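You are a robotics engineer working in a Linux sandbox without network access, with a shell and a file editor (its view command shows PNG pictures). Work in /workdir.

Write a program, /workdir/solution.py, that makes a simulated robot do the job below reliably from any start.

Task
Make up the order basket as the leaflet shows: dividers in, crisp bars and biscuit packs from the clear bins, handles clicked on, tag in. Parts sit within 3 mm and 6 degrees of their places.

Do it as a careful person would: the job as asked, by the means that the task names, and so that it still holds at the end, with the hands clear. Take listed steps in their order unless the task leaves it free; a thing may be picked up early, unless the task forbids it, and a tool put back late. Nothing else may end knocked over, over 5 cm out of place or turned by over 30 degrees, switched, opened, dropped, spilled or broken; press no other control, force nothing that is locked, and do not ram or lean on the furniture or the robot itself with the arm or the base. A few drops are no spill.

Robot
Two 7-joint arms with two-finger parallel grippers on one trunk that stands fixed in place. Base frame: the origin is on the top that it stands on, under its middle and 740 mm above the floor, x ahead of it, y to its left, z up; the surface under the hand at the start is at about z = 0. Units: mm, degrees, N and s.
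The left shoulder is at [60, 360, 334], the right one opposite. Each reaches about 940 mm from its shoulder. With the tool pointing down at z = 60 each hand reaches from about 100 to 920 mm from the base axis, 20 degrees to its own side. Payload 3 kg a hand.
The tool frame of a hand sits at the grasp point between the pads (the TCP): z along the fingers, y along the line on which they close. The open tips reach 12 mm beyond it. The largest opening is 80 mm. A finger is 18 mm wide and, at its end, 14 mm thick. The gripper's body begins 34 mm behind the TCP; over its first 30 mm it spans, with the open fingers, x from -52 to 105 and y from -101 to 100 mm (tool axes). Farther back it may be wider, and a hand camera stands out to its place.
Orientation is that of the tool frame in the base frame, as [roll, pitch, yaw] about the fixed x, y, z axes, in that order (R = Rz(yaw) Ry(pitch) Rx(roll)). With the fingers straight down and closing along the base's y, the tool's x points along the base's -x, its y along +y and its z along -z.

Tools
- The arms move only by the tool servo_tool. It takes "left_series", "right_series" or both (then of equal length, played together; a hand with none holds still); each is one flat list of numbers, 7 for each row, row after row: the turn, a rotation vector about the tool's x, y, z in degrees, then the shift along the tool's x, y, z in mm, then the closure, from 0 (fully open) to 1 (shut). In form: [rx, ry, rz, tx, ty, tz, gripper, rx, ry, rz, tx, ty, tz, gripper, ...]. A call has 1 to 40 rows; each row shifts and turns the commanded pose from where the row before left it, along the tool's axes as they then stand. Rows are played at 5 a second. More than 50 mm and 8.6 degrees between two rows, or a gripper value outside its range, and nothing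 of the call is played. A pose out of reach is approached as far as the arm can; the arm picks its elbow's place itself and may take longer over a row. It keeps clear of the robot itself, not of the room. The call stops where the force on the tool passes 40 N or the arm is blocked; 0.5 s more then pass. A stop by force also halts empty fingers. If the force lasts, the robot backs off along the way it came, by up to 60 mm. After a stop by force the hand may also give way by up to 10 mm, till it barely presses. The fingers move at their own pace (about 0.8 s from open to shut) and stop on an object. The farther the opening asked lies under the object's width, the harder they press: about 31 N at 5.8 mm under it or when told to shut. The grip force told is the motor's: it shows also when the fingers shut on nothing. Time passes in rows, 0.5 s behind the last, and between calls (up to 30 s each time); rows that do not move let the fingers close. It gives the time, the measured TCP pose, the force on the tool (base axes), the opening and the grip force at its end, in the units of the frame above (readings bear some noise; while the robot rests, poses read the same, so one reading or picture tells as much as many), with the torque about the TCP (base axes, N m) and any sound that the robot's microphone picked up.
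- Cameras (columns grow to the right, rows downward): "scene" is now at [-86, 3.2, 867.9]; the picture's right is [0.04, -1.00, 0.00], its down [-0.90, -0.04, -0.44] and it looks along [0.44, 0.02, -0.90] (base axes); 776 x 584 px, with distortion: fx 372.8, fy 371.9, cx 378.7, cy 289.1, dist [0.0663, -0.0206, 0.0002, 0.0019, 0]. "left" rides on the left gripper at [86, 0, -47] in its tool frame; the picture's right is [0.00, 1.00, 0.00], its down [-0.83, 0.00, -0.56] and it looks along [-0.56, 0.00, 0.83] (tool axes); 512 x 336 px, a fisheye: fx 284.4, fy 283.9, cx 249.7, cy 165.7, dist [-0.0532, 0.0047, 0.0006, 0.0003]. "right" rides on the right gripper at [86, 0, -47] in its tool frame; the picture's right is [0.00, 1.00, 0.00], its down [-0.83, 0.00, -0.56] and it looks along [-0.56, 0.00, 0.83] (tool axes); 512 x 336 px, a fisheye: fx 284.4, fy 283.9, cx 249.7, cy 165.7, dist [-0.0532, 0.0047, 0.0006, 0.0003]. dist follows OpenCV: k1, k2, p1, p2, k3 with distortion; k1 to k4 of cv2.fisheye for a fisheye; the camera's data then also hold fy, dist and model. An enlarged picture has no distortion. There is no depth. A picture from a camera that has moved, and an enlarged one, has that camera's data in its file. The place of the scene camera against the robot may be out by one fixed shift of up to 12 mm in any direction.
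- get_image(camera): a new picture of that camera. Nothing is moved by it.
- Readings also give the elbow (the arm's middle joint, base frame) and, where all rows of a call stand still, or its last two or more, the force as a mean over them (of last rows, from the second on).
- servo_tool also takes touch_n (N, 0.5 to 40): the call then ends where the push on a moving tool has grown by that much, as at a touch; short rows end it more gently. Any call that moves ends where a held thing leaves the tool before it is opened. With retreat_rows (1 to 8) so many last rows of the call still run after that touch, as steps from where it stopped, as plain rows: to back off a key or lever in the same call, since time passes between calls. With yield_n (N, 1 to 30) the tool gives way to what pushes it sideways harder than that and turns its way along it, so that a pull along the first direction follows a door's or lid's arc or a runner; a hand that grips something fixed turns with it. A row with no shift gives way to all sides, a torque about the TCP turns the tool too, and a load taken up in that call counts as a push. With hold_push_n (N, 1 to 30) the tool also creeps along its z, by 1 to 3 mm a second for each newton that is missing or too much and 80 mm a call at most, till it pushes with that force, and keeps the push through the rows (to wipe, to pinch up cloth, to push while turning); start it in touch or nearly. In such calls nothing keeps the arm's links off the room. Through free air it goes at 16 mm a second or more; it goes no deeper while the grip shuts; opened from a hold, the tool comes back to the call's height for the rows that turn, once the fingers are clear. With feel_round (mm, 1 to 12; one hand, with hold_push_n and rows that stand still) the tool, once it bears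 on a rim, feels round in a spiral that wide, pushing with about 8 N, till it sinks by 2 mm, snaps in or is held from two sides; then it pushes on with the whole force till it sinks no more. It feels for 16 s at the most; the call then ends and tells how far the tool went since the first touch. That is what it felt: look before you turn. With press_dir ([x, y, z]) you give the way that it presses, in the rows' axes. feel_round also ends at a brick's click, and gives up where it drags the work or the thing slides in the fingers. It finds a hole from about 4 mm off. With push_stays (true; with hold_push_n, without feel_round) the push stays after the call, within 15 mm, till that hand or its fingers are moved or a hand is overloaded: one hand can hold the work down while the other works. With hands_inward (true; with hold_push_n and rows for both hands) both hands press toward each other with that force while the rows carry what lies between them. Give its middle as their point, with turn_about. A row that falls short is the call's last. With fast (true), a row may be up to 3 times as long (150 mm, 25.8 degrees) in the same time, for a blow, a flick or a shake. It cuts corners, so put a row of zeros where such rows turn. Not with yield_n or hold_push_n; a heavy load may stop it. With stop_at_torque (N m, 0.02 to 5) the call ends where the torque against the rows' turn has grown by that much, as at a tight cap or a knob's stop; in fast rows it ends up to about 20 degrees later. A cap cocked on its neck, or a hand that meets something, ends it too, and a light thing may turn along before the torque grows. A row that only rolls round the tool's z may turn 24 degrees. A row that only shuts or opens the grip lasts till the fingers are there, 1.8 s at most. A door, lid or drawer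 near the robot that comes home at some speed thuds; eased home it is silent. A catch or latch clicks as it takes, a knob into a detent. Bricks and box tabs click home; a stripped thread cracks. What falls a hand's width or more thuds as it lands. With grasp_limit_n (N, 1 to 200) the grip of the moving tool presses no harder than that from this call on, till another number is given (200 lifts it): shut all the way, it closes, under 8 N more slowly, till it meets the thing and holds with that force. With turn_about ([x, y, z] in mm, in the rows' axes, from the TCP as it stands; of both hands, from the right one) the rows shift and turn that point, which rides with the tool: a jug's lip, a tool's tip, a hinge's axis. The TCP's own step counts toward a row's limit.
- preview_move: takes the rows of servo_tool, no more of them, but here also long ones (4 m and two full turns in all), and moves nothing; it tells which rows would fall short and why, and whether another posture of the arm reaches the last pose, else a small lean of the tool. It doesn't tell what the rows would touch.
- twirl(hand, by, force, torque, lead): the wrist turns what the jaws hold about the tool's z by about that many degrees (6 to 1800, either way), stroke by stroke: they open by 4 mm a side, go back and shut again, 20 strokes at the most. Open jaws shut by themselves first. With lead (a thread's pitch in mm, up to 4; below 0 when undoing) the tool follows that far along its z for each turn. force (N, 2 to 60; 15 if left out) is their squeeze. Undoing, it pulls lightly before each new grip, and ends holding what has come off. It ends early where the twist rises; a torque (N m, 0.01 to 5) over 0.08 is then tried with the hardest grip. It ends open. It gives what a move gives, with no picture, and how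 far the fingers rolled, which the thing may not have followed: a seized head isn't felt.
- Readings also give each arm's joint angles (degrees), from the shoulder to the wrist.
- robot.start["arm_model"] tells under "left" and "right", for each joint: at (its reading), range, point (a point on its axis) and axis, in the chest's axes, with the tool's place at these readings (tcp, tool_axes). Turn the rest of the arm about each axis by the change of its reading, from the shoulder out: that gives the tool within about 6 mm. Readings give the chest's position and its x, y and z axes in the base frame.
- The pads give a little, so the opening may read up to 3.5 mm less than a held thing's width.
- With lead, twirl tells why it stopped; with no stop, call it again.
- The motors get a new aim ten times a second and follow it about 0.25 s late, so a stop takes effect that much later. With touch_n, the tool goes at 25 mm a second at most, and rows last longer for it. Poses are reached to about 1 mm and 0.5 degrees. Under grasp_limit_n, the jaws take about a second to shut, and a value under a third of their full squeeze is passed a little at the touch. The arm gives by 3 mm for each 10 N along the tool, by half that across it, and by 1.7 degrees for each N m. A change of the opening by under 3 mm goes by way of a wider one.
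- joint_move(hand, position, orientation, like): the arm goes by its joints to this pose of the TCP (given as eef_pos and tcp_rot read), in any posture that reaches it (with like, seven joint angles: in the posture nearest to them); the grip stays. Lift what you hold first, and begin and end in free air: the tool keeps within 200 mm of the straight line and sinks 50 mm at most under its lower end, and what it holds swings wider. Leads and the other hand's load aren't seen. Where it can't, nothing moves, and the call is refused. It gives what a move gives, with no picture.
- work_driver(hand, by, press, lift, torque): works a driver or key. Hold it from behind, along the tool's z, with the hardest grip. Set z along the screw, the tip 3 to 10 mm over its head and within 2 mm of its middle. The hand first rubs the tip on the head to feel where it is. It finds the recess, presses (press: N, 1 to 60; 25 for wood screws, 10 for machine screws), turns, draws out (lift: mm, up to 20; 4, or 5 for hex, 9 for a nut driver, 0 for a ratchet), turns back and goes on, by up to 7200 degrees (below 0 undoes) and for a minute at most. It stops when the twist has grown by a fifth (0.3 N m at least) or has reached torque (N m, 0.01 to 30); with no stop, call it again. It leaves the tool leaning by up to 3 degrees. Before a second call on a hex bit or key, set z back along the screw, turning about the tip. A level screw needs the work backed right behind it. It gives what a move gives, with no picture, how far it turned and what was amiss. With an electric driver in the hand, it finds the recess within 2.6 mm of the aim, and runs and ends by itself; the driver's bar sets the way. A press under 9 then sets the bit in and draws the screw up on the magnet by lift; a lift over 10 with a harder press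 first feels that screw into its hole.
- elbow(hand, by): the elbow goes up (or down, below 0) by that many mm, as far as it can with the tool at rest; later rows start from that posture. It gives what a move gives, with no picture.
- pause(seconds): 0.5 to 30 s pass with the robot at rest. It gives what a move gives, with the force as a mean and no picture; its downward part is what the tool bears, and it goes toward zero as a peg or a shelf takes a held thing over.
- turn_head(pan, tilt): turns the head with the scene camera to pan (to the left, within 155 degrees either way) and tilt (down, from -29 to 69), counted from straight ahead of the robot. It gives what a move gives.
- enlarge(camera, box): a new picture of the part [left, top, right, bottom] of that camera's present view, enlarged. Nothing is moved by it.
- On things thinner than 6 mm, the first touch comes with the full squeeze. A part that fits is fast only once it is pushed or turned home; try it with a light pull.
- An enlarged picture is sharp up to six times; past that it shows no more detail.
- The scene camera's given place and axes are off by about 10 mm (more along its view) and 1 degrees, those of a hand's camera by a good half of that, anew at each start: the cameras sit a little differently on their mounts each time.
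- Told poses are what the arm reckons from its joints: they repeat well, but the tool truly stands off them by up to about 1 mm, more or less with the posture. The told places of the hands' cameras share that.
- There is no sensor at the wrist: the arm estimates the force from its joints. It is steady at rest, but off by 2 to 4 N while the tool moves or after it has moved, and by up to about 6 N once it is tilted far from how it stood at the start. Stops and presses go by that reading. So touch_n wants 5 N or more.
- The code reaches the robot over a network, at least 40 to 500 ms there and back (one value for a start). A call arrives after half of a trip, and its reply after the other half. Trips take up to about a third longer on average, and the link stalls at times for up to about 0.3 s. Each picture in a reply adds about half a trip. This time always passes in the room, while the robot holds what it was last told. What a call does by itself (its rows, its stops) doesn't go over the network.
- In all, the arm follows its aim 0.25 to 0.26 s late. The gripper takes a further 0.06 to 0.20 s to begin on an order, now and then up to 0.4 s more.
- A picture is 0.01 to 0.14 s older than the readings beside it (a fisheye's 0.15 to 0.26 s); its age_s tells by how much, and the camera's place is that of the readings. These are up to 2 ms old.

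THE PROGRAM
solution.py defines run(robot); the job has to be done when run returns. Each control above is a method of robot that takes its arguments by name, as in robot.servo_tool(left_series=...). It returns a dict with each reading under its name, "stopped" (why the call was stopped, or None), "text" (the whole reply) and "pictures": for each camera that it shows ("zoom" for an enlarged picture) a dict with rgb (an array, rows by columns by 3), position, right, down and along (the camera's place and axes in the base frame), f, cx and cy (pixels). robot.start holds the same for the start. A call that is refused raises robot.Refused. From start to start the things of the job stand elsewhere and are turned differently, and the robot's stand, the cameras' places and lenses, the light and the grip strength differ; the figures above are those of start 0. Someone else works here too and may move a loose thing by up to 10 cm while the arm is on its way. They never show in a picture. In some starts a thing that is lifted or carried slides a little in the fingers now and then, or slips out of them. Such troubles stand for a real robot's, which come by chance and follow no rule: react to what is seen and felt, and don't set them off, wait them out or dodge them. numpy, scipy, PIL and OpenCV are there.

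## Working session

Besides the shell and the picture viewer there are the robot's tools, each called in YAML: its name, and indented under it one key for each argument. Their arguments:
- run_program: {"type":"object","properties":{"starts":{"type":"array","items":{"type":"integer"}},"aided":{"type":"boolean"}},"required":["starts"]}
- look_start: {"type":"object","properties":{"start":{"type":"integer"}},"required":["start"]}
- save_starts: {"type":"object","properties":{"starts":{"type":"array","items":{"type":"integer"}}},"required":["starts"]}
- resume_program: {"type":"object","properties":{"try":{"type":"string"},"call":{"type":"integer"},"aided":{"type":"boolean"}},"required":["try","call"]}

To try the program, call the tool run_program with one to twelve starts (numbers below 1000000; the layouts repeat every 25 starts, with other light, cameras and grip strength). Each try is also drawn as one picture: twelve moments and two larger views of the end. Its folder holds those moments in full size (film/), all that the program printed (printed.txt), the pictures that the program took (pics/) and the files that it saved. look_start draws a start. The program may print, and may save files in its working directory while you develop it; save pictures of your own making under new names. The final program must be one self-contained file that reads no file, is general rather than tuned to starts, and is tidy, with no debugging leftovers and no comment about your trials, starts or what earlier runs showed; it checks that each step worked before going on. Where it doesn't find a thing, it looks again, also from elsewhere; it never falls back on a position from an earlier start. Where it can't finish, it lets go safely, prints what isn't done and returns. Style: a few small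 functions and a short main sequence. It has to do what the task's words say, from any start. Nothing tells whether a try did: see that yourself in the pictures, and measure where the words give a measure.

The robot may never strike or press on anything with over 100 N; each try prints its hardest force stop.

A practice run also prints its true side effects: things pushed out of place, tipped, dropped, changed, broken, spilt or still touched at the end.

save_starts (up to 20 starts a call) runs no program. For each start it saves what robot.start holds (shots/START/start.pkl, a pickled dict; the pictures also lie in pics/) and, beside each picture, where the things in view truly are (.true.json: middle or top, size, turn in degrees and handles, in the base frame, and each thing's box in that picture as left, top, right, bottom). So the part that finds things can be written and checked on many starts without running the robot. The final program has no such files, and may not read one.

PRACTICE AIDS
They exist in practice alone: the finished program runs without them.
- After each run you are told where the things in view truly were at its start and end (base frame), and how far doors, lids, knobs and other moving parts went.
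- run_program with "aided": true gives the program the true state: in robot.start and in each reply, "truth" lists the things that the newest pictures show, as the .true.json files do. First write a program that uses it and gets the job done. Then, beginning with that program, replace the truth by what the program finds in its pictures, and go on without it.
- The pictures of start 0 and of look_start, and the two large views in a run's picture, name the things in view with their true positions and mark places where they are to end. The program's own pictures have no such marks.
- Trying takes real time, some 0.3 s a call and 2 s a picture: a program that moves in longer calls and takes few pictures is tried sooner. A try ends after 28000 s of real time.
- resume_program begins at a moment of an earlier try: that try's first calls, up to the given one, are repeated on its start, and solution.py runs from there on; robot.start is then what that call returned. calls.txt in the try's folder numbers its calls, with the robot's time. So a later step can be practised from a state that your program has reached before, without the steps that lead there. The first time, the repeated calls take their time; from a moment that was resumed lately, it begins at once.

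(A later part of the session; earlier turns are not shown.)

run_program:
  starts: [704,718,720,721,724,713,716,715,700,717,738,701]
  aided: true

```text
start 704: the program ran to its end; ended at 1010 s after 468 calls; force stops 0; side effects: none; picture: runs/033_start704/film.png
truly, at the start (base frame, mm): small order basket middle [332.0, -6.0, 39.0], turned -90.0 degrees; basket divider middle [470.0, 155.0, 46.0], turned -90.0 degrees; basket divider middle [468.0, -115.0, 46.0], turned -90.0 degrees; pick-up tag middle [469.0, 20.0, 34.0], turned -90.0 degrees; crisp bar middle [331.0, 425.0, 18.0], turned -94.0 degrees; crisp bar middle [90.0, 122.0, 14.0], turned 139.0 degrees; crisp bar middle [318.0, 311.0, 18.0], turned -95.0 degrees; crisp bar middle [143.0, -19.0, 14.0], turned -19.0 degrees; milk biscuit pack middle [276.0, -305.0, 19.0], turned 110.0 degrees; milk biscuit pack middle [134.0, -147.0, 15.0], turned -28.0 degrees; peach biscuit pack middle [612.0, -330.0, 15.0], turned -21.0 degrees; peach biscuit pack middle [227.0, -469.0, 15.0], turned 67.0 degrees; clip-on handle middle [498.0, 366.0, 53.0], turned -10.0 degrees; clip-on handle middle [453.0, -344.0, 53.0], turned 5.0 degrees; left handle holder middle [498.0, 366.0, 10.0], turned -100.0 degrees; leaflet middle [648.0, -43.0, 133.0], turned -94.0 degrees
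truly, at the end (base frame, mm): small order basket middle [325.0, -6.0, 39.0], turned -90.0 degrees; basket divider middle [324.0, -86.0, 42.0], turned 0.0 degrees; basket divider middle [325.0, 73.0, 42.0], turned -1.0 degrees; pick-up tag middle [406.0, -7.0, 92.0], turned -90.0 degrees; crisp bar middle [324.0, 12.0, 18.0], turned 89.0 degrees; crisp bar middle [325.0, -63.0, 18.0], turned -91.0 degrees; crisp bar middle [326.0, 49.0, 18.0], turned 89.0 degrees; crisp bar middle [323.0, -25.0, 18.0], turned 89.0 degrees; milk biscuit pack middle [290.0, 119.0, 19.0], turned 179.0 degrees; milk biscuit pack middle [360.0, 118.0, 19.0], turned -1.0 degrees; peach biscuit pack middle [358.0, -132.0, 19.0], turned 0.0 degrees; peach biscuit pack middle [289.0, -131.0, 19.0], turned -180.0 degrees; clip-on handle middle [324.0, -62.0, 111.0], turned 90.0 degrees; clip-on handle middle [325.0, 50.0, 111.0], turned -90.0 degrees; grooved post middle [260.0, 635.0, 100.0], turned -90.0 degrees
The basket is made up.
Step score OK 1.9 mm 1 deg | d:0.2/1.0 b:1.5/0.9/1.1/1.7 m:1.9/1.8 p:0.3/1.4 h:0.1/0.5 t:0.6

start 718: the program ran to its end; ended at 1011 s after 465 calls; force stops 0; side effects: none; picture: runs/033_start718/film.png
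truly, at the start (base frame, mm): small order basket middle [354.0, -391.0, 39.0], turned -90.0 degrees; basket divider middle [520.0, -255.0, 46.0], turned -94.0 degrees; basket divider middle [501.0, -524.0, 46.0], turned -94.0 degrees; pick-up tag middle [510.0, -390.0, 34.0], turned -94.0 degrees; crisp bar middle [326.0, 68.0, 18.0], turned -85.0 degrees; crisp bar middle [596.0, -81.0, 14.0], turned 31.0 degrees; crisp bar middle [102.0, -177.0, 14.0], turned 31.0 degrees; crisp bar middle [324.0, -66.0, 18.0], turned 95.0 degrees; milk biscuit pack middle [72.0, -605.0, 15.0], turned -146.0 degrees; milk biscuit pack middle [355.0, -668.0, 19.0], turned -92.0 degrees; peach biscuit pack middle [307.0, -762.0, 19.0], turned -118.0 degrees; peach biscuit pack middle [584.0, -671.0, 15.0], turned 43.0 degrees; clip-on handle middle [464.0, -46.0, 53.0], turned -4.0 degrees; clip-on handle middle [446.0, -778.0, 53.0], turned -1.0 degrees; low biscuit pack bin middle [310.0, -710.0, 18.0], turned -90.0 degrees; divider holder middle [510.0, -390.0, 10.0], turned -94.0 degrees
truly, at the end (base frame, mm): small order basket middle [348.0, -389.0, 39.0], turned -90.0 degrees; basket divider middle [349.0, -311.0, 42.0], turned 180.0 degrees; basket divider middle [348.0, -467.0, 42.0], turned 180.0 degrees; pick-up tag middle [429.0, -390.0, 92.0], turned -90.0 degrees; crisp bar middle [347.0, -371.0, 18.0], turned -90.0 degrees; crisp bar middle [348.0, -444.0, 18.0], turned 89.0 degrees; crisp bar middle [348.0, -408.0, 18.0], turned 90.0 degrees; crisp bar middle [348.0, -334.0, 18.0], turned 89.0 degrees; milk biscuit pack middle [316.0, -262.0, 19.0], turned 0.0 degrees; milk biscuit pack middle [383.0, -263.0, 19.0], turned 1.0 degrees; peach biscuit pack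 middle [312.0, -514.0, 19.0], turned -180.0 degrees; peach biscuit pack middle [380.0, -516.0, 19.0], turned 177.0 degrees; clip-on handle middle [348.0, -333.0, 111.0], turned -90.0 degrees; clip-on handle middle [348.0, -445.0, 111.0], turned -90.0 degrees; decimal point tile middle [249.0, 811.0, 43.0], turned -90.0 degrees; number one tile middle [249.0, 877.0, 43.0], turned -90.0 degrees
Step 6: the move was refused: it found no way there; nothing moved
The basket is made up.
Step score OK 2.0 mm 3 deg | d:1.2/1.1 b:1.2/1.3/1.3/0.2 m:0.6/1.9 p:1.9/2.0 h:0.2/0.1 t:0.7

start 720: the program ran to its end; ended at 1154 s after 508 calls; force stops 0; side effects: none; picture: runs/033_start720/film.png
truly, at the start (base frame, mm): small order basket middle [322.0, -89.0, 39.0], turned -91.0 degrees; basket divider middle [458.0, 49.0, 46.0], turned -90.0 degrees; basket divider middle [457.0, -221.0, 46.0], turned -90.0 degrees; pick-up tag middle [457.0, -86.0, 34.0], turned -90.0 degrees; crisp bar middle [405.0, 400.0, 14.0], turned 87.0 degrees; crisp bar middle [315.0, 279.0, 18.0], turned -91.0 degrees; crisp bar middle [530.0, 192.0, 14.0], turned -12.0 degrees; crisp bar middle [172.0, 112.0, 14.0], turned -167.0 degrees; milk biscuit pack middle [241.0, -390.0, 19.0], turned -83.0 degrees; milk biscuit pack middle [117.0, -171.0, 15.0], turned 44.0 degrees; peach biscuit pack middle [530.0, -292.0, 15.0], turned 11.0 degrees; peach biscuit pack middle [554.0, -408.0, 15.0], turned 6.0 degrees; clip-on handle middle [456.0, 240.0, 53.0], turned -2.0 degrees; clip-on handle middle [441.0, -470.0, 53.0], turned 0.0 degrees; leaflet middle [674.0, -95.0, 133.0], turned -90.0 degrees; left handle holder middle [456.0, 240.0, 10.0], turned -92.0 degrees
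truly, at the end (base frame, mm): small order basket middle [318.0, -88.0, 39.0], turned -90.0 degrees; basket divider middle [319.0, -9.0, 42.0], turned 0.0 degrees; basket divider middle [318.0, -167.0, 42.0], turned 0.0 degrees; pick-up tag middle [398.0, -89.0, 92.0], turned -90.0 degrees; crisp bar middle [318.0, -68.0, 18.0], turned 90.0 degrees; crisp bar middle [318.0, -32.0, 18.0], turned 89.0 degrees; crisp bar middle [318.0, -106.0, 18.0], turned 88.0 degrees; crisp bar middle [318.0, -144.0, 18.0], turned -91.0 degrees; milk biscuit pack middle [285.0, 39.0, 19.0], turned -1.0 degrees; milk biscuit pack middle [353.0, 37.0, 19.0], turned 1.0 degrees; peach biscuit pack middle [283.0, -212.0, 19.0], turned 178.0 degrees; peach biscuit pack middle [351.0, -212.0, 19.0], turned 180.0 degrees; clip-on handle middle [318.0, -32.0, 111.0], turned -90.0 degrees; clip-on handle middle [318.0, -144.0, 111.0], turned -90.0 degrees
Step 7: the fingers missed the milk
Step 8: the arm was stopped: out of reach
The basket is made up.
Step score OK 2.3 mm 4 deg | d:0.8/0.3 b:0.2/0.4/1.3/0.8 m:1.1/1.2 p:2.3/2.1 h:0.2/0.2 t:1.2

start 721: the program ran to its end; ended at 1017 s after 353 calls; force stops 0; side effects: none; picture: runs/033_start721/film.png
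truly, at the start (base frame, mm): small order basket middle [326.0, -478.0, 39.0], turned -93.0 degrees; basket divider middle [492.0, -354.0, 46.0], turned -85.0 degrees; basket divider middle [514.0, -623.0, 46.0], turned -85.0 degrees; pick-up tag middle [503.0, -489.0, 34.0], turned -85.0 degrees; crisp bar middle [167.0, -40.0, 18.0], turned -74.0 degrees; crisp bar middle [181.0, -96.0, 18.0], turned -77.0 degrees; crisp bar middle [195.0, -151.0, 18.0], turned -75.0 degrees; crisp bar middle [208.0, -206.0, 18.0], turned -78.0 degrees; milk biscuit pack middle [185.0, -899.0, 15.0], turned -39.0 degrees; milk biscuit pack middle [167.0, -670.0, 15.0], turned -154.0 degrees; peach biscuit pack middle [349.0, -990.0, 15.0], turned -125.0 degrees; peach biscuit pack middle [370.0, -891.0, 19.0], turned -82.0 degrees; clip-on handle middle [422.0, -104.0, 53.0], turned 8.0 degrees; clip-on handle middle [505.0, -876.0, 53.0], turned 14.0 degrees; left handle holder middle [422.0, -104.0, 10.0], turned -82.0 degrees; grooved post middle [260.0, 65.0, 100.0], turned 90.0 degrees
truly, at the end (base frame, mm): small order basket middle [325.0, -478.0, 39.0], turned -92.0 degrees; basket divider middle [328.0, -399.0, 42.0], turned 178.0 degrees; basket divider middle [322.0, -557.0, 71.0], turned 178.0 degrees; pick-up tag middle [503.0, -489.0, 34.0], turned -85.0 degrees; crisp bar middle [326.0, -420.0, 18.0], turned 89.0 degrees; crisp bar middle [173.0, -49.0, 18.0], turned -78.0 degrees; crisp bar middle [191.0, -134.0, 18.0], turned -74.0 degrees; crisp bar middle [208.0, -206.0, 18.0], turned -78.0 degrees; milk biscuit pack middle [185.0, -899.0, 15.0], turned -39.0 degrees; milk biscuit pack middle [167.0, -670.0, 15.0], turned -154.0 degrees; peach biscuit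 pack middle [349.0, -990.0, 15.0], turned -125.0 degrees; peach biscuit pack middle [370.0, -891.0, 19.0], turned -82.0 degrees; clip-on handle middle [422.0, -104.0, 53.0], turned 8.0 degrees; clip-on handle middle [505.0, -876.0, 53.0], turned 14.0 degrees; number one tile middle [249.0, 777.0, 43.0], turned -90.0 degrees
Step 2: the arm was stopped: stopped in row 7 (right hand): the held thing left the tool; the commanded pose is now the measured one
Step 4: the bar does not go in
Step 4: the bar does not go in
Step 4: the bar does not go in
Step 4: the bar does not go in
Step 4: the bar does not go in
Step 4: the bar does not go in
Step 4: the bar does not go in
Step 4: the bar does not go in
Step 4: the bar does not go in
Step 4: the bar does not go in
Step 4: the bar does not go in
Step 4: the bar does not go in
Not done: bar, bar, bar, milk, milk, peach, peach, handle, handle, tag
Step score BAD 391.8 mm 80 deg | d:0.2/0.2 b:2.1/114.3/39.3/76.8 m:372.7/344.1 p:286.3/300.2 h:336.9/391.8 t:113.4

start 724: the program ran to its end; ended at 1146 s after 510 calls; force stops 0; side effects: none; picture: runs/033_start724/film.png
truly, at the start (base frame, mm): small order basket middle [223.0, 102.0, 39.0], turned -99.0 degrees; basket divider middle [486.0, 245.0, 46.0], turned -99.0 degrees; basket divider middle [445.0, -22.0, 46.0], turned -99.0 degrees; pick-up tag middle [465.0, 111.0, 34.0], turned -99.0 degrees; crisp bar middle [293.0, 544.0, 18.0], turned -97.0 degrees; crisp bar middle [283.0, 488.0, 18.0], turned -100.0 degrees; crisp bar middle [595.0, 451.0, 14.0], turned 52.0 degrees; crisp bar middle [264.0, 375.0, 18.0], turned -101.0 degrees; milk biscuit pack middle [105.0, -187.0, 15.0], turned 173.0 degrees; milk biscuit pack middle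 [313.0, -168.0, 19.0], turned -15.0 degrees; peach biscuit pack middle [473.0, -254.0, 15.0], turned -40.0 degrees; peach biscuit pack middle [355.0, -252.0, 19.0], turned -88.0 degrees; clip-on handle middle [438.0, 477.0, 53.0], turned 13.0 degrees; clip-on handle middle [578.0, -221.0, 53.0], turned -2.0 degrees; leaflet middle [674.0, 105.0, 133.0], turned -90.0 degrees; divider holder middle [465.0, 111.0, 10.0], turned -99.0 degrees
truly, at the end (base frame, mm): small order basket middle [226.0, 105.0, 39.0], turned -97.0 degrees; basket divider middle [235.0, 183.0, 42.0], turned 173.0 degrees; basket divider middle [216.0, 27.0, 42.0], turned -7.0 degrees; pick-up tag middle [306.0, 95.0, 92.0], turned -97.0 degrees; crisp bar middle [227.0, 124.0, 18.0], turned -97.0 degrees; crisp bar middle [218.0, 49.0, 18.0], turned -97.0 degrees; crisp bar middle [232.0, 161.0, 18.0], turned 84.0 degrees; crisp bar middle [224.0, 87.0, 18.0], turned -97.0 degrees; milk biscuit pack middle [206.0, 234.0, 19.0], turned -7.0 degrees; milk biscuit pack middle [275.0, 225.0, 19.0], turned 173.0 degrees; peach biscuit pack middle [245.0, -24.0, 19.0], turned -6.0 degrees; peach biscuit pack middle [176.0, -16.0, 19.0], turned -9.0 degrees; clip-on handle middle [219.0, 50.0, 111.0], turned -97.0 degrees; clip-on handle middle [232.0, 161.0, 111.0], turned -97.0 degrees; grooved post middle [260.0, 665.0, 100.0], turned 90.0 degrees
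The basket is made up.
Step score OK 1.3 mm 2 deg | d:0.7/0.3 b:0.5/1.0/1.0/0.7 m:1.2/1.3 p:0.7/0.8 h:0.6/0.4 t:0.4

start 713: the program ran to its end; ended at 1214 s after 485 calls; force stops 0; side effects: none; picture: runs/033_start713/film.png
truly, at the start (base frame, mm): small order basket middle [269.0, -394.0, 39.0], turned -107.0 degrees; basket divider middle [471.0, -264.0, 46.0], turned -87.0 degrees; basket divider middle [486.0, -534.0, 46.0], turned -87.0 degrees; pick-up tag middle [479.0, -399.0, 34.0], turned -87.0 degrees; crisp bar middle [320.0, 47.0, 18.0], turned -87.0 degrees; crisp bar middle [321.0, -10.0, 18.0], turned -90.0 degrees; crisp bar middle [115.0, -52.0, 14.0], turned -30.0 degrees; crisp bar middle [323.0, -124.0, 18.0], turned -91.0 degrees; milk biscuit pack middle [326.0, -662.0, 19.0], turned -128.0 degrees; milk biscuit pack middle [538.0, -751.0, 15.0], turned 136.0 degrees; peach biscuit pack middle [338.0, -854.0, 15.0], turned 60.0 degrees; peach biscuit pack middle [74.0, -619.0, 15.0], turned -21.0 degrees; clip-on handle middle [521.0, -25.0, 53.0], turned 7.0 degrees; clip-on handle middle [451.0, -727.0, 53.0], turned 1.0 degrees; divider holder middle [479.0, -399.0, 10.0], turned -87.0 degrees; left handle holder middle [521.0, -25.0, 10.0], turned -83.0 degrees
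truly, at the end (base frame, mm): small order basket middle [268.0, -392.0, 39.0], turned -107.0 degrees; basket divider middle [291.0, -316.0, 42.0], turned 163.0 degrees; basket divider middle [245.0, -467.0, 42.0], turned -17.0 degrees; pick-up tag middle [346.0, -416.0, 92.0], turned -107.0 degrees; crisp bar middle [252.0, -445.0, 18.0], turned -106.0 degrees; crisp bar middle [284.0, -337.0, 18.0], turned 74.0 degrees; crisp bar middle [262.0, -410.0, 18.0], turned -107.0 degrees; crisp bar middle [275.0, -373.0, 18.0], turned 73.0 degrees; milk biscuit pack middle [338.0, -280.0, 19.0], turned -15.0 degrees; milk biscuit pack middle [272.0, -262.0, 19.0], turned 162.0 degrees; peach biscuit pack middle [199.0, -502.0, 19.0], turned -17.0 degrees; peach biscuit pack middle [264.0, -522.0, 19.0], turned -16.0 degrees; clip-on handle middle [285.0, -338.0, 111.0], turned -107.0 degrees; clip-on handle middle [252.0, -445.0, 111.0], turned 73.0 degrees; decimal point tile middle [249.0, 811.0, 43.0], turned -90.0 degrees; number one tile middle [249.0, 877.0, 43.0], turned -90.0 degrees
The basket is made up.
Step score OK 1.6 mm 2 deg | d:0.5/0.4 b:1.3/0.7/1.6/0.7 m:1.4/0.9 p:0.4/0.4 h:0.5/0.4 t:0.5

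start 716: the program ran to its end; ended at 1284 s after 570 calls; force stops 0; side effects: none; picture: runs/033_start716/film.png
truly, at the start (base frame, mm): small order basket middle [279.0, -339.0, 39.0], turned -92.0 degrees; basket divider middle [471.0, -213.0, 46.0], turned -100.0 degrees; basket divider middle [424.0, -478.0, 46.0], turned -100.0 degrees; pick-up tag middle [448.0, -345.0, 34.0], turned -100.0 degrees; crisp bar middle [350.0, 152.0, 14.0], turned 80.0 degrees; crisp bar middle [265.0, 29.0, 18.0], turned -91.0 degrees; crisp bar middle [265.0, -28.0, 18.0], turned -88.0 degrees; crisp bar middle [37.0, -164.0, 14.0], turned 13.0 degrees; milk biscuit pack middle [64.0, -692.0, 15.0], turned 132.0 degrees; milk biscuit pack middle [288.0, -661.0, 19.0], turned -57.0 degrees; peach biscuit pack middle [5.0, -510.0, 15.0], turned -101.0 degrees; peach biscuit pack middle [256.0, -768.0, 19.0], turned -80.0 degrees; clip-on handle middle [494.0, -8.0, 53.0], turned -30.0 degrees; clip-on handle middle [467.0, -712.0, 53.0], turned -27.0 degrees; left handle holder middle [494.0, -8.0, 10.0], turned -120.0 degrees; low biscuit pack bin middle [267.0, -705.0, 18.0], turned -90.0 degrees
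truly, at the end (base frame, mm): small order basket middle [279.0, -337.0, 39.0], turned -92.0 degrees; basket divider middle [276.0, -416.0, 42.0], turned -2.0 degrees; basket divider middle [281.0, -258.0, 42.0], turned 178.0 degrees; pick-up tag middle [360.0, -340.0, 92.0], turned -91.0 degrees; crisp bar middle [281.0, -281.0, 18.0], turned -91.0 degrees; crisp bar middle [279.0, -318.0, 18.0], turned 87.0 degrees; crisp bar middle [277.0, -393.0, 18.0], turned -92.0 degrees; crisp bar middle [279.0, -355.0, 18.0], turned -92.0 degrees; milk biscuit pack middle [316.0, -211.0, 19.0], turned -3.0 degrees; milk biscuit pack middle [250.0, -210.0, 19.0], turned 178.0 degrees; peach biscuit pack middle [240.0, -463.0, 19.0], turned -2.0 degrees; peach biscuit pack middle [308.0, -464.0, 19.0], turned 179.0 degrees; clip-on handle middle [281.0, -281.0, 111.0], turned -92.0 degrees; clip-on handle middle [277.0, -393.0, 111.0], turned -92.0 degrees; decimal point tile middle [199.0, 861.0, 43.0], turned -90.0 degrees; number one tile middle [199.0, 927.0, 43.0], turned -90.0 degrees
Step 6: the arm was stopped: out of reach
The basket is made up.
Step score OK 1.8 mm 1 deg | d:0.7/0.2 b:0.2/0.2/0.7/1.0 m:1.8/0.7 p:0.6/1.4 h:0.1/0.0 t:0.2

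start 715: the program ran to its end; ended at 1089 s after 483 calls; force stops 0; side effects: none; picture: runs/033_start715/film.png
truly, at the start (base frame, mm): small order basket middle [270.0, -545.0, 39.0], turned -90.0 degrees; basket divider middle [420.0, -418.0, 46.0], turned -82.0 degrees; basket divider middle [457.0, -686.0, 46.0], turned -82.0 degrees; pick-up tag middle [438.0, -552.0, 34.0], turned -82.0 degrees; crisp bar middle [292.0, -92.0, 18.0], turned -94.0 degrees; crisp bar middle [286.0, -149.0, 18.0], turned -97.0 degrees; crisp bar middle [372.0, -39.0, 14.0], turned -94.0 degrees; crisp bar middle [274.0, -262.0, 18.0], turned -98.0 degrees; milk biscuit pack middle [292.0, -807.0, 19.0], turned 87.0 degrees; milk biscuit pack middle [-2.0, -626.0, 15.0], turned -85.0 degrees; peach biscuit pack middle [309.0, -1010.0, 15.0], turned 59.0 degrees; peach biscuit pack middle [305.0, -902.0, 19.0], turned -88.0 degrees; clip-on handle middle [454.0, -186.0, 53.0], turned -10.0 degrees; clip-on handle middle [504.0, -889.0, 53.0], turned 29.0 degrees; left handle holder middle [454.0, -186.0, 10.0], turned -100.0 degrees; name board middle [425.0, 135.0, 44.0], turned -90.0 degrees
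truly, at the end (base frame, mm): small order basket middle [268.0, -549.0, 39.0], turned -91.0 degrees; basket divider middle [269.0, -471.0, 42.0], turned -1.0 degrees; basket divider middle [267.0, -628.0, 42.0], turned 179.0 degrees; pick-up tag middle [349.0, -551.0, 92.0], turned -90.0 degrees; crisp bar middle [269.0, -532.0, 18.0], turned 90.0 degrees; crisp bar middle [268.0, -605.0, 18.0], turned 89.0 degrees; crisp bar middle [268.0, -492.0, 18.0], turned 90.0 degrees; crisp bar middle [266.0, -569.0, 18.0], turned -90.0 degrees; milk biscuit pack middle [235.0, -423.0, 19.0], turned 179.0 degrees; milk biscuit pack middle [303.0, -424.0, 19.0], turned -1.0 degrees; peach biscuit pack middle [301.0, -675.0, 19.0], turned -2.0 degrees; peach biscuit pack middle [232.0, -675.0, 19.0], turned 179.0 degrees; clip-on handle middle [268.0, -493.0, 111.0], turned -91.0 degrees; clip-on handle middle [267.0, -605.0, 111.0], turned 89.0 degrees; number one tile middle [199.0, 727.0, 43.0], turned -90.0 degrees; decimal point tile middle [199.0, 661.0, 43.0], turned -90.0 degrees
Step 4: the bar is not where it was
The basket is made up.
Step score OK 2.0 mm 1 deg | d:0.9/0.4 b:1.1/1.1/1.9/2.0 m:0.8/0.9 p:1.2/0.5 h:0.7/0.1 t:0.7

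start 700: the program ran to its end; ended at 1180 s after 511 calls; force stops 0; side effects: none; picture: runs/033_start700/film.png
truly, at the start (base frame, mm): small order basket middle [317.0, 69.0, 39.0], turned -89.0 degrees; basket divider middle [468.0, 197.0, 46.0], turned -82.0 degrees; basket divider middle [505.0, -71.0, 46.0], turned -82.0 degrees; pick-up tag middle [486.0, 63.0, 34.0], turned -82.0 degrees; crisp bar middle [334.0, 496.0, 18.0], turned -87.0 degrees; crisp bar middle [335.0, 439.0, 18.0], turned -90.0 degrees; crisp bar middle [336.0, 382.0, 18.0], turned -88.0 degrees; crisp bar middle [132.0, 185.0, 14.0], turned 161.0 degrees; milk biscuit pack middle [93.0, 8.0, 15.0], turned 176.0 degrees; milk biscuit pack middle [309.0, -261.0, 19.0], turned -92.0 degrees; peach biscuit pack middle [219.0, -345.0, 19.0], turned -92.0 degrees; peach biscuit pack middle [619.0, -248.0, 15.0], turned -60.0 degrees; clip-on handle middle [465.0, 430.0, 53.0], turned 5.0 degrees; clip-on handle middle [450.0, -266.0, 53.0], turned -4.0 degrees; leaflet middle [660.0, 52.0, 133.0], turned -89.0 degrees; left handle holder middle [465.0, 430.0, 10.0], turned -85.0 degrees
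truly, at the end (base frame, mm): small order basket middle [311.0, 69.0, 39.0], turned -89.0 degrees; basket divider middle [309.0, 148.0, 42.0], turned -179.0 degrees; basket divider middle [314.0, -10.0, 42.0], turned -179.0 degrees; pick-up tag middle [392.0, 70.0, 92.0], turned -88.0 degrees; crisp bar middle [311.0, 51.0, 18.0], turned 91.0 degrees; crisp bar middle [309.0, 86.0, 18.0], turned -88.0 degrees; crisp bar middle [314.0, 12.0, 18.0], turned -87.0 degrees; crisp bar middle [311.0, 125.0, 18.0], turned -90.0 degrees; milk biscuit pack middle [274.0, 194.0, 19.0], turned -178.0 degrees; milk biscuit pack middle [343.0, 195.0, 19.0], turned -179.0 degrees; peach biscuit pack middle [279.0, -59.0, 19.0], turned 1.0 degrees; peach biscuit pack middle [348.0, -55.0, 19.0], turned 3.0 degrees; clip-on handle middle [313.0, 13.0, 111.0], turned 92.0 degrees; clip-on handle middle [310.0, 125.0, 111.0], turned -89.0 degrees
Step 8: the fingers missed the milk
Step 13: the arm was stopped: stopped in row 6 (left hand): the held thing left the tool; the commanded pose is now the measured one
The basket is made up.
Step score OK 2.5 mm 2 deg | d:0.5/1.0 b:1.0/1.7/2.5/1.0 m:0.9/0.5 p:1.3/1.6 h:0.1/0.5 t:0.7

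start 717: the program ran to its end; ended at 963 s after 450 calls; force stops 0; side effects: none; picture: runs/033_start717/film.png
truly, at the start (base frame, mm): small order basket middle [325.0, -373.0, 39.0], turned -91.0 degrees; basket divider middle [499.0, -277.0, 46.0], turned -94.0 degrees; basket divider middle [478.0, -547.0, 46.0], turned -94.0 degrees; pick-up tag middle [488.0, -412.0, 34.0], turned -94.0 degrees; crisp bar middle [305.0, 76.0, 18.0], turned -93.0 degrees; crisp bar middle [300.0, 19.0, 18.0], turned -96.0 degrees; crisp bar middle [294.0, -38.0, 18.0], turned -94.0 degrees; crisp bar middle [289.0, -94.0, 18.0], turned -97.0 degrees; milk biscuit pack middle [348.0, -732.0, 19.0], turned -28.0 degrees; peach biscuit pack middle [301.0, -887.0, 15.0], turned 8.0 degrees; peach biscuit pack middle [133.0, -515.0, 15.0], turned -158.0 degrees; clip-on handle middle [490.0, -63.0, 53.0], turned -5.0 degrees; clip-on handle middle [513.0, -767.0, 53.0], turned 13.0 degrees; left handle holder middle [490.0, -63.0, 10.0], turned -95.0 degrees; divider holder middle [488.0, -412.0, 10.0], turned -94.0 degrees; leaflet middle [670.0, -390.0, 133.0], turned -91.0 degrees
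truly, at the end (base frame, mm): small order basket middle [326.0, -372.0, 39.0], turned -91.0 degrees; basket divider middle [327.0, -293.0, 42.0], turned 179.0 degrees; basket divider middle [325.0, -451.0, 42.0], turned 179.0 degrees; pick-up tag middle [407.0, -373.0, 92.0], turned -91.0 degrees; crisp bar middle [326.0, -352.0, 18.0], turned 88.0 degrees; crisp bar middle [324.0, -427.0, 18.0], turned 88.0 degrees; crisp bar middle [327.0, -316.0, 18.0], turned -92.0 degrees; crisp bar middle [326.0, -390.0, 18.0], turned 88.0 degrees; milk biscuit pack middle [362.0, -247.0, 19.0], turned 179.0 degrees; milk biscuit pack middle [294.0, -244.0, 19.0], turned 178.0 degrees; peach biscuit pack middle [357.0, -497.0, 19.0], turned -2.0 degrees; peach biscuit pack middle [290.0, -497.0, 19.0], turned 178.0 degrees; clip-on handle middle [327.0, -316.0, 111.0], turned -91.0 degrees; clip-on handle middle [325.0, -428.0, 111.0], turned -91.0 degrees; decimal point tile middle [249.0, 811.0, 43.0], turned -90.0 degrees; number one tile middle [249.0, 877.0, 43.0], turned -90.0 degrees
The basket is made up.
Step score OK 1.8 mm 1 deg | d:0.3/0.3 b:0.3/1.6/1.3/0.8 m:0.5/1.4 p:1.8/0.4 h:0.1/0.1 t:0.3

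start 738: the program ran to its end; ended at 1415 s after 613 calls; force stops 0; side effects: none; picture: runs/033_start738/film.png
truly, at the start (base frame, mm): small order basket middle [269.0, -394.0, 39.0], turned -107.0 degrees; basket divider middle [471.0, -264.0, 46.0], turned -87.0 degrees; basket divider middle [486.0, -534.0, 46.0], turned -87.0 degrees; pick-up tag middle [479.0, -399.0, 34.0], turned -87.0 degrees; crisp bar middle [320.0, 47.0, 18.0], turned -87.0 degrees; crisp bar middle [321.0, -10.0, 18.0], turned -90.0 degrees; crisp bar middle [115.0, -52.0, 14.0], turned -30.0 degrees; crisp bar middle [323.0, -124.0, 18.0], turned -91.0 degrees; milk biscuit pack middle [326.0, -662.0, 19.0], turned -128.0 degrees; milk biscuit pack middle [538.0, -751.0, 15.0], turned 136.0 degrees; peach biscuit pack middle [338.0, -854.0, 15.0], turned 60.0 degrees; peach biscuit pack middle [74.0, -619.0, 15.0], turned -21.0 degrees; clip-on handle middle [521.0, -25.0, 53.0], turned 7.0 degrees; clip-on handle middle [451.0, -727.0, 53.0], turned 1.0 degrees; left handle holder middle [521.0, -25.0, 10.0], turned -83.0 degrees; low crisp bar bin middle [322.0, -39.0, 18.0], turned -89.0 degrees
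truly, at the end (base frame, mm): small order basket middle [265.0, -392.0, 39.0], turned -107.0 degrees; basket divider middle [288.0, -316.0, 42.0], turned 163.0 degrees; basket divider middle [242.0, -467.0, 42.0], turned -17.0 degrees; pick-up tag middle [343.0, -416.0, 92.0], turned -107.0 degrees; crisp bar middle [249.0, -446.0, 18.0], turned -107.0 degrees; crisp bar middle [281.0, -338.0, 18.0], turned 73.0 degrees; crisp bar middle [259.0, -411.0, 18.0], turned -108.0 degrees; crisp bar middle [270.0, -374.0, 18.0], turned 73.0 degrees; milk biscuit pack middle [336.0, -281.0, 19.0], turned -17.0 degrees; milk biscuit pack middle [269.0, -261.0, 19.0], turned 162.0 degrees; peach biscuit pack middle [261.0, -522.0, 19.0], turned -18.0 degrees; peach biscuit pack middle [195.0, -503.0, 19.0], turned -17.0 degrees; clip-on handle middle [282.0, -338.0, 111.0], turned -107.0 degrees; clip-on handle middle [249.0, -445.0, 111.0], turned -107.0 degrees; decimal point tile middle [249.0, 811.0, 43.0], turned -90.0 degrees; number one tile middle [249.0, 877.0, 43.0], turned -90.0 degrees
Step 10: no peach was found within reach
Step 13: no tag was found within reach
Step 13: no tag was found within reach
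Step 13: the hand finds no way to the place
Step 13: the hand finds no way to the place
Step 13: the hand finds no way to the place
Step 13: the hand finds no way to the place
The basket is made up.
Step score OK 1.4 mm 1 deg | d:0.5/0.4 b:0.7/0.5/0.7/1.4 m:1.4/0.8 p:0.4/1.0 h:0.5/0.4 t:0.5

start 701: the program ran to its end; ended at 1406 s after 629 calls; force stops 0; side effects: none; picture: runs/033_start701/film.png
truly, at the start (base frame, mm): small order basket middle [278.0, 114.0, 39.0], turned -90.0 degrees; basket divider middle [479.0, 251.0, 46.0], turned -86.0 degrees; basket divider middle [497.0, -18.0, 46.0], turned -86.0 degrees; pick-up tag middle [488.0, 116.0, 34.0], turned -86.0 degrees; crisp bar middle [395.0, 625.0, 14.0], turned -177.0 degrees; crisp bar middle [284.0, 500.0, 18.0], turned 105.0 degrees; crisp bar middle [586.0, 353.0, 14.0], turned -14.0 degrees; crisp bar middle [297.0, 402.0, 18.0], turned -92.0 degrees; milk biscuit pack middle [136.0, -6.0, 15.0], turned 90.0 degrees; milk biscuit pack middle [361.0, -189.0, 19.0], turned -93.0 degrees; peach biscuit pack middle [99.0, -198.0, 15.0], turned 16.0 degrees; peach biscuit pack middle [633.0, -299.0, 15.0], turned -92.0 degrees; clip-on handle middle [476.0, 460.0, 53.0], turned -1.0 degrees; clip-on handle middle [457.0, -255.0, 53.0], turned -2.0 degrees; leaflet middle [656.0, 38.0, 133.0], turned -94.0 degrees; divider holder middle [488.0, 116.0, 10.0], turned -86.0 degrees
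truly, at the end (base frame, mm): small order basket middle [271.0, 115.0, 39.0], turned -89.0 degrees; basket divider middle [272.0, 35.0, 42.0], turned -179.0 degrees; basket divider middle [271.0, 193.0, 42.0], turned -179.0 degrees; pick-up tag middle [353.0, 116.0, 92.0], turned -89.0 degrees; crisp bar middle [271.0, 96.0, 18.0], turned 91.0 degrees; crisp bar middle [272.0, 57.0, 18.0], turned -89.0 degrees; crisp bar middle [270.0, 169.0, 18.0], turned 90.0 degrees; crisp bar middle [272.0, 133.0, 18.0], turned -89.0 degrees; milk biscuit pack middle [304.0, 243.0, 19.0], turned 2.0 degrees; milk biscuit pack middle [234.0, 241.0, 19.0], turned -179.0 degrees; peach biscuit pack middle [240.0, -13.0, 19.0], turned 1.0 degrees; peach biscuit pack middle [307.0, -11.0, 19.0], turned 1.0 degrees; clip-on handle middle [272.0, 59.0, 111.0], turned 91.0 degrees; clip-on handle middle [271.0, 171.0, 111.0], turned -89.0 degrees
Step 6: the bar is not where it was
Step 6: no bar was found within reach
Step 8: the milk is not where it was
Step 8: no milk was found within reach
Step 9: the peach is not where it was
The basket is made up.
Step score OK 2.3 mm 1 deg | d:1.2/1.0 b:2.3/1.8/1.2/0.6 m:1.6/1.8 p:0.5/2.0 h:0.4/0.0 t:0.7
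```

```bash
cd /workdir && wc -l src/*.py && cat src/0_head.py src/1_things.py
```

```text
   78 src/0_head.py
   95 src/1_things.py
  356 src/2_see.py
  172 src/3_arm.py
  114 src/4_move.py
  201 src/5_plan.py
  542 src/6_job.py
 1558 total
"""Makes up the pick-up order basket: dividers, crisp bars, biscuit packs, handles, tag.

Lengths are in mm and angles in degrees; poses are 4 x 4 matrices. A thing's own frame lies under
its middle, with x along its length and z up.
"""
from dataclasses import dataclass
from functools import lru_cache
from itertools import chain, groupby, product

import cv2
import numpy as np
from numpy.linalg import inv, norm
from scipy.ndimage import maximum_filter
from scipy.spatial import ConvexHull
from scipy.spatial.transform import Rotation


class Trouble(Exception):
    """A step did not work out."""


# ---------------------------------------------------------------------------------- geometry

def frame(x=0.0, y=0.0, z=0.0, yaw=0.0, pitch=0.0, roll=0.0):
    angles = np.radians([yaw, pitch, roll])
    (cy, cp, cr), (sy, sp, sr) = np.cos(angles).tolist(), np.sin(angles).tolist()
    return np.array([[cy * cp, cy * sp * sr - sy * cr, cy * sp * cr + sy * sr, x],
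                     [sy * cp, sy * sp * sr + cy * cr, sy * sp * cr - cy * sr, y],
                     [-sp, cp * sr, cp * cr, z],
                     [0, 0, 0, 1]])


def carry(pose, points):
    """The points of a frame, as seen from outside it. Both may be stacks."""
    return points @ np.swapaxes(pose[..., :3, :3], -1, -2) + pose[..., None, :3, 3]


def raised(pose, by):
    return frame(z=by) @ pose


def heading(pose):
    return np.degrees(np.arctan2(pose[1, 0], pose[0, 0]))


def gap(a, b):
    return norm(a[:3, 3] - b[:3, 3])


def turn_between(a, b):
    return Rotation.from_matrix(a[:3, :3].T @ b[:3, :3]).as_rotvec(degrees=True)


def nearer_way_round(pose, other):
    return pose @ frame(yaw=180 * (norm(turn_between(pose, other)) > 90))


def block(pose, half, rounding=0.0):
    """An obstacle: a box about the pose's origin, grown by the rounding."""
    return np.r_[inv(pose)[:3].ravel(), half, rounding]


def floor_at(z):
    return block(frame(z=z - 500), (3000, 3000, 500))


def clearance(centres, radii, blocks):
    """The least distance, up to 50, between balls (..., n, 3) and blocks; below 0 they overlap."""
    def distances(points, blocks):
        into = blocks[:, :12].reshape(-1, 3, 4)
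        out = np.abs(into[..., :3] @ points.T + into[..., 3:]) - blocks[:, 12:15, None]
        return norm(np.maximum(out, 0), axis=1) + np.minimum(out.max(1), 0) - blocks[:, 15:]

    blocks, middles = np.array(blocks), centres.mean(-2, keepdims=True)
    span = (norm(centres - middles, axis=-1) + radii).max()
    near = blocks[distances(middles.reshape(-1, 3), blocks).min(1) < span + 50]
    least = distances(centres.reshape(-1, 3), near).min(0, initial=500).reshape(centres.shape[:-1])
    return np.minimum((least - radii).min(-1), 50)


# ------------------------------------------------------------------------ the things of the job

@dataclass
class Kind:
    count: int
    solids: list                # boxes in its own frame: (middle, half size)
    rests_at: float = 0.0       # height of its foot on the table, in a bin or in its holder
    width: float = 0.0          # between the pads
    grips: tuple = ()           # grasp points: place along its length, height and cost
    stands: bool = False        # it stands in a holder and is put into a slot


def slab(length, width, bottom, top, x=0.0, y=0.0):
    return (x, y, (bottom + top) / 2), (length / 2, width / 2, (top - bottom) / 2)


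def walls(length, width, height):
    """A bin's walls, without their thickness: it is light and gives way to the back of a finger."""
    return ([slab(length, 0.5, 0, height, y=side * (width - 3) / 2) for side in (-1, 1)]
            + [slab(0.5, width, 0, height, x=side * (length - 3) / 2) for side in (-1, 1)])


FLOOR, RIM, SOCKET_TOP, BIN_WALL = 4.0, 66.0, 78.0, 36.0
SOCKETS = list(product((-56, 56), (-81, 81)))
PACKS = ("milk", "peach")
BYSTANDERS = ("posts", "board")     # tall things of the next job on the table
BINS = {"bar bin": (255, 160), "pack bin": (187.5, 187.5)}
PACK = Kind(2, [slab(52, 47, 0, 30), slab(73, 47, 14, 16)], 2, 47, ((0, 30, 0), (0, 34, 0.8), (0, 37, 2.2)))
BAR_FOOT = 41.0                 # half the length of a bar's flat underside
BAR_GRIPS = ([(x, z, cost) for x in (-45, 45) for z, cost in ((27, 0), (30, 1))]
             + [(x, z, cost) for x in (-20, 0, 20) for z, cost in ((28, 0), (32, 0.8), (35, 2.2))])
KINDS = {
    "basket": Kind(1, [slab(372, 16, 0, RIM, y=y) for y in (-80, 80)]
                   + [slab(15, 176, 0, RIM, x=x) for x in (-178.5, 178.5)]
                   + [slab(15.2, 15.2, RIM, SOCKET_TOP, x, y) for x, y in SOCKETS]
                   + [slab(73, 11.2, RIM, SOCKET_TOP, y=81)]),
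    "leaflet": Kind(1, [slab(420, 60, 0, 297, y=30)]),
    "posts": Kind(1, [slab(122, 56, 0, 30)] + [slab(24, 24, 10, 195, x) for x in (-35, 35)]),
    "board": Kind(1, [slab(240, 44, 0, 20), slab(258, 6, 20, 82)]),
    **{name: Kind(1, walls(*size, BIN_WALL)) for name, size in BINS.items()},
    "divider": Kind(2, [slab(142, 4, 0, 56), slab(40, 4, 56, 76)], 8, 4, ((0, 62, 0), (8, 62, 1), (-8, 62, 1)), True),
    "bar": Kind(4, [slab(100, 30, 0, 28), slab(125, 30, 13, 15)], 2, 30, BAR_GRIPS),
    "milk": PACK,
    "peach": PACK,
    "handle": Kind(2, [slab(172, 10, 80, 90)] + [slab(10, 10, 0, 80, x) for x in (-81, 81)],
                   8, 10, ((16, 87, 0), (0, 87, 2)), True),
    "tag": Kind(1, [slab(66, 4, 0, 52)], 8, 4, ((6, 47, 0), (0, 47, 0.5), (12, 47, 0.5)), True),
}

# The leaflet's steps: each part's place in the basket, whose y points to the tag's pocket.
ORDER = ([("divider", frame(x, 0, FLOOR, 90)) for x in (-79, 79)]
         + [("bar", frame(x, 0, FLOOR, 90)) for x in (-56.25, 56.25, -18.75, 18.75)]
         + [("milk", frame(-126, y, FLOOR)) for y in (34, -34)]
         + [("peach", frame(126, y, FLOOR)) for y in (34, -34)]
         + [("handle", frame(x, 0, RIM, 90)) for x in (-56, 56)]
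         + [("tag", frame(0, 81, RIM))])

LEAFLET_LEAN = 27.0


@lru_cache(None)
def kind_balls(kind):
    """A thing as balls (x, y, z, radius) in its own frame."""
    found = []
    for middle, half in KINDS[kind].solids:
        radius = min(half)
        axes = [np.linspace(radius - h, h - radius, int(h / 8) + 2) for h in half]
        found += [(*np.add(middle, point), radius) for point in set(product(*axes))]
    return np.array(found)


@dataclass(eq=False)
class Thing:
    kind: str
    pose: np.ndarray
    votes: float = 0.0          # how sure the pictures are of it
    tries: int = 0              # how often a hand went for it

    def blocks(self):
        pose = self.pose @ frame(roll=-LEAFLET_LEAN) if self.kind == "leaflet" else self.pose
        return [block(pose @ frame(*middle), half) for middle, half in KINDS[self.kind].solids] + self.holder()

    def holder(self):
        in_holder = KINDS[self.kind].stands and abs(self.pose[2, 3] - KINDS[self.kind].rests_at) < 2.5
        return [block(self.pose @ frame(z=2), (KINDS[self.kind].solids[0][1][0] + 12, 22, 10))] if in_holder else []

    def cover(self):
        """What hides a part of its outline."""
        return self.blocks()[1:] if self.kind in BYSTANDERS else self.holder()

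    def overlaps(self, blocks):
        cores = carry(self.pose, kind_balls(self.kind)[:, :3])
        return self.kind not in BINS and clearance(cores[cores[:, 2] > 10], 8 if self.holder() else 0, blocks) < 0
```

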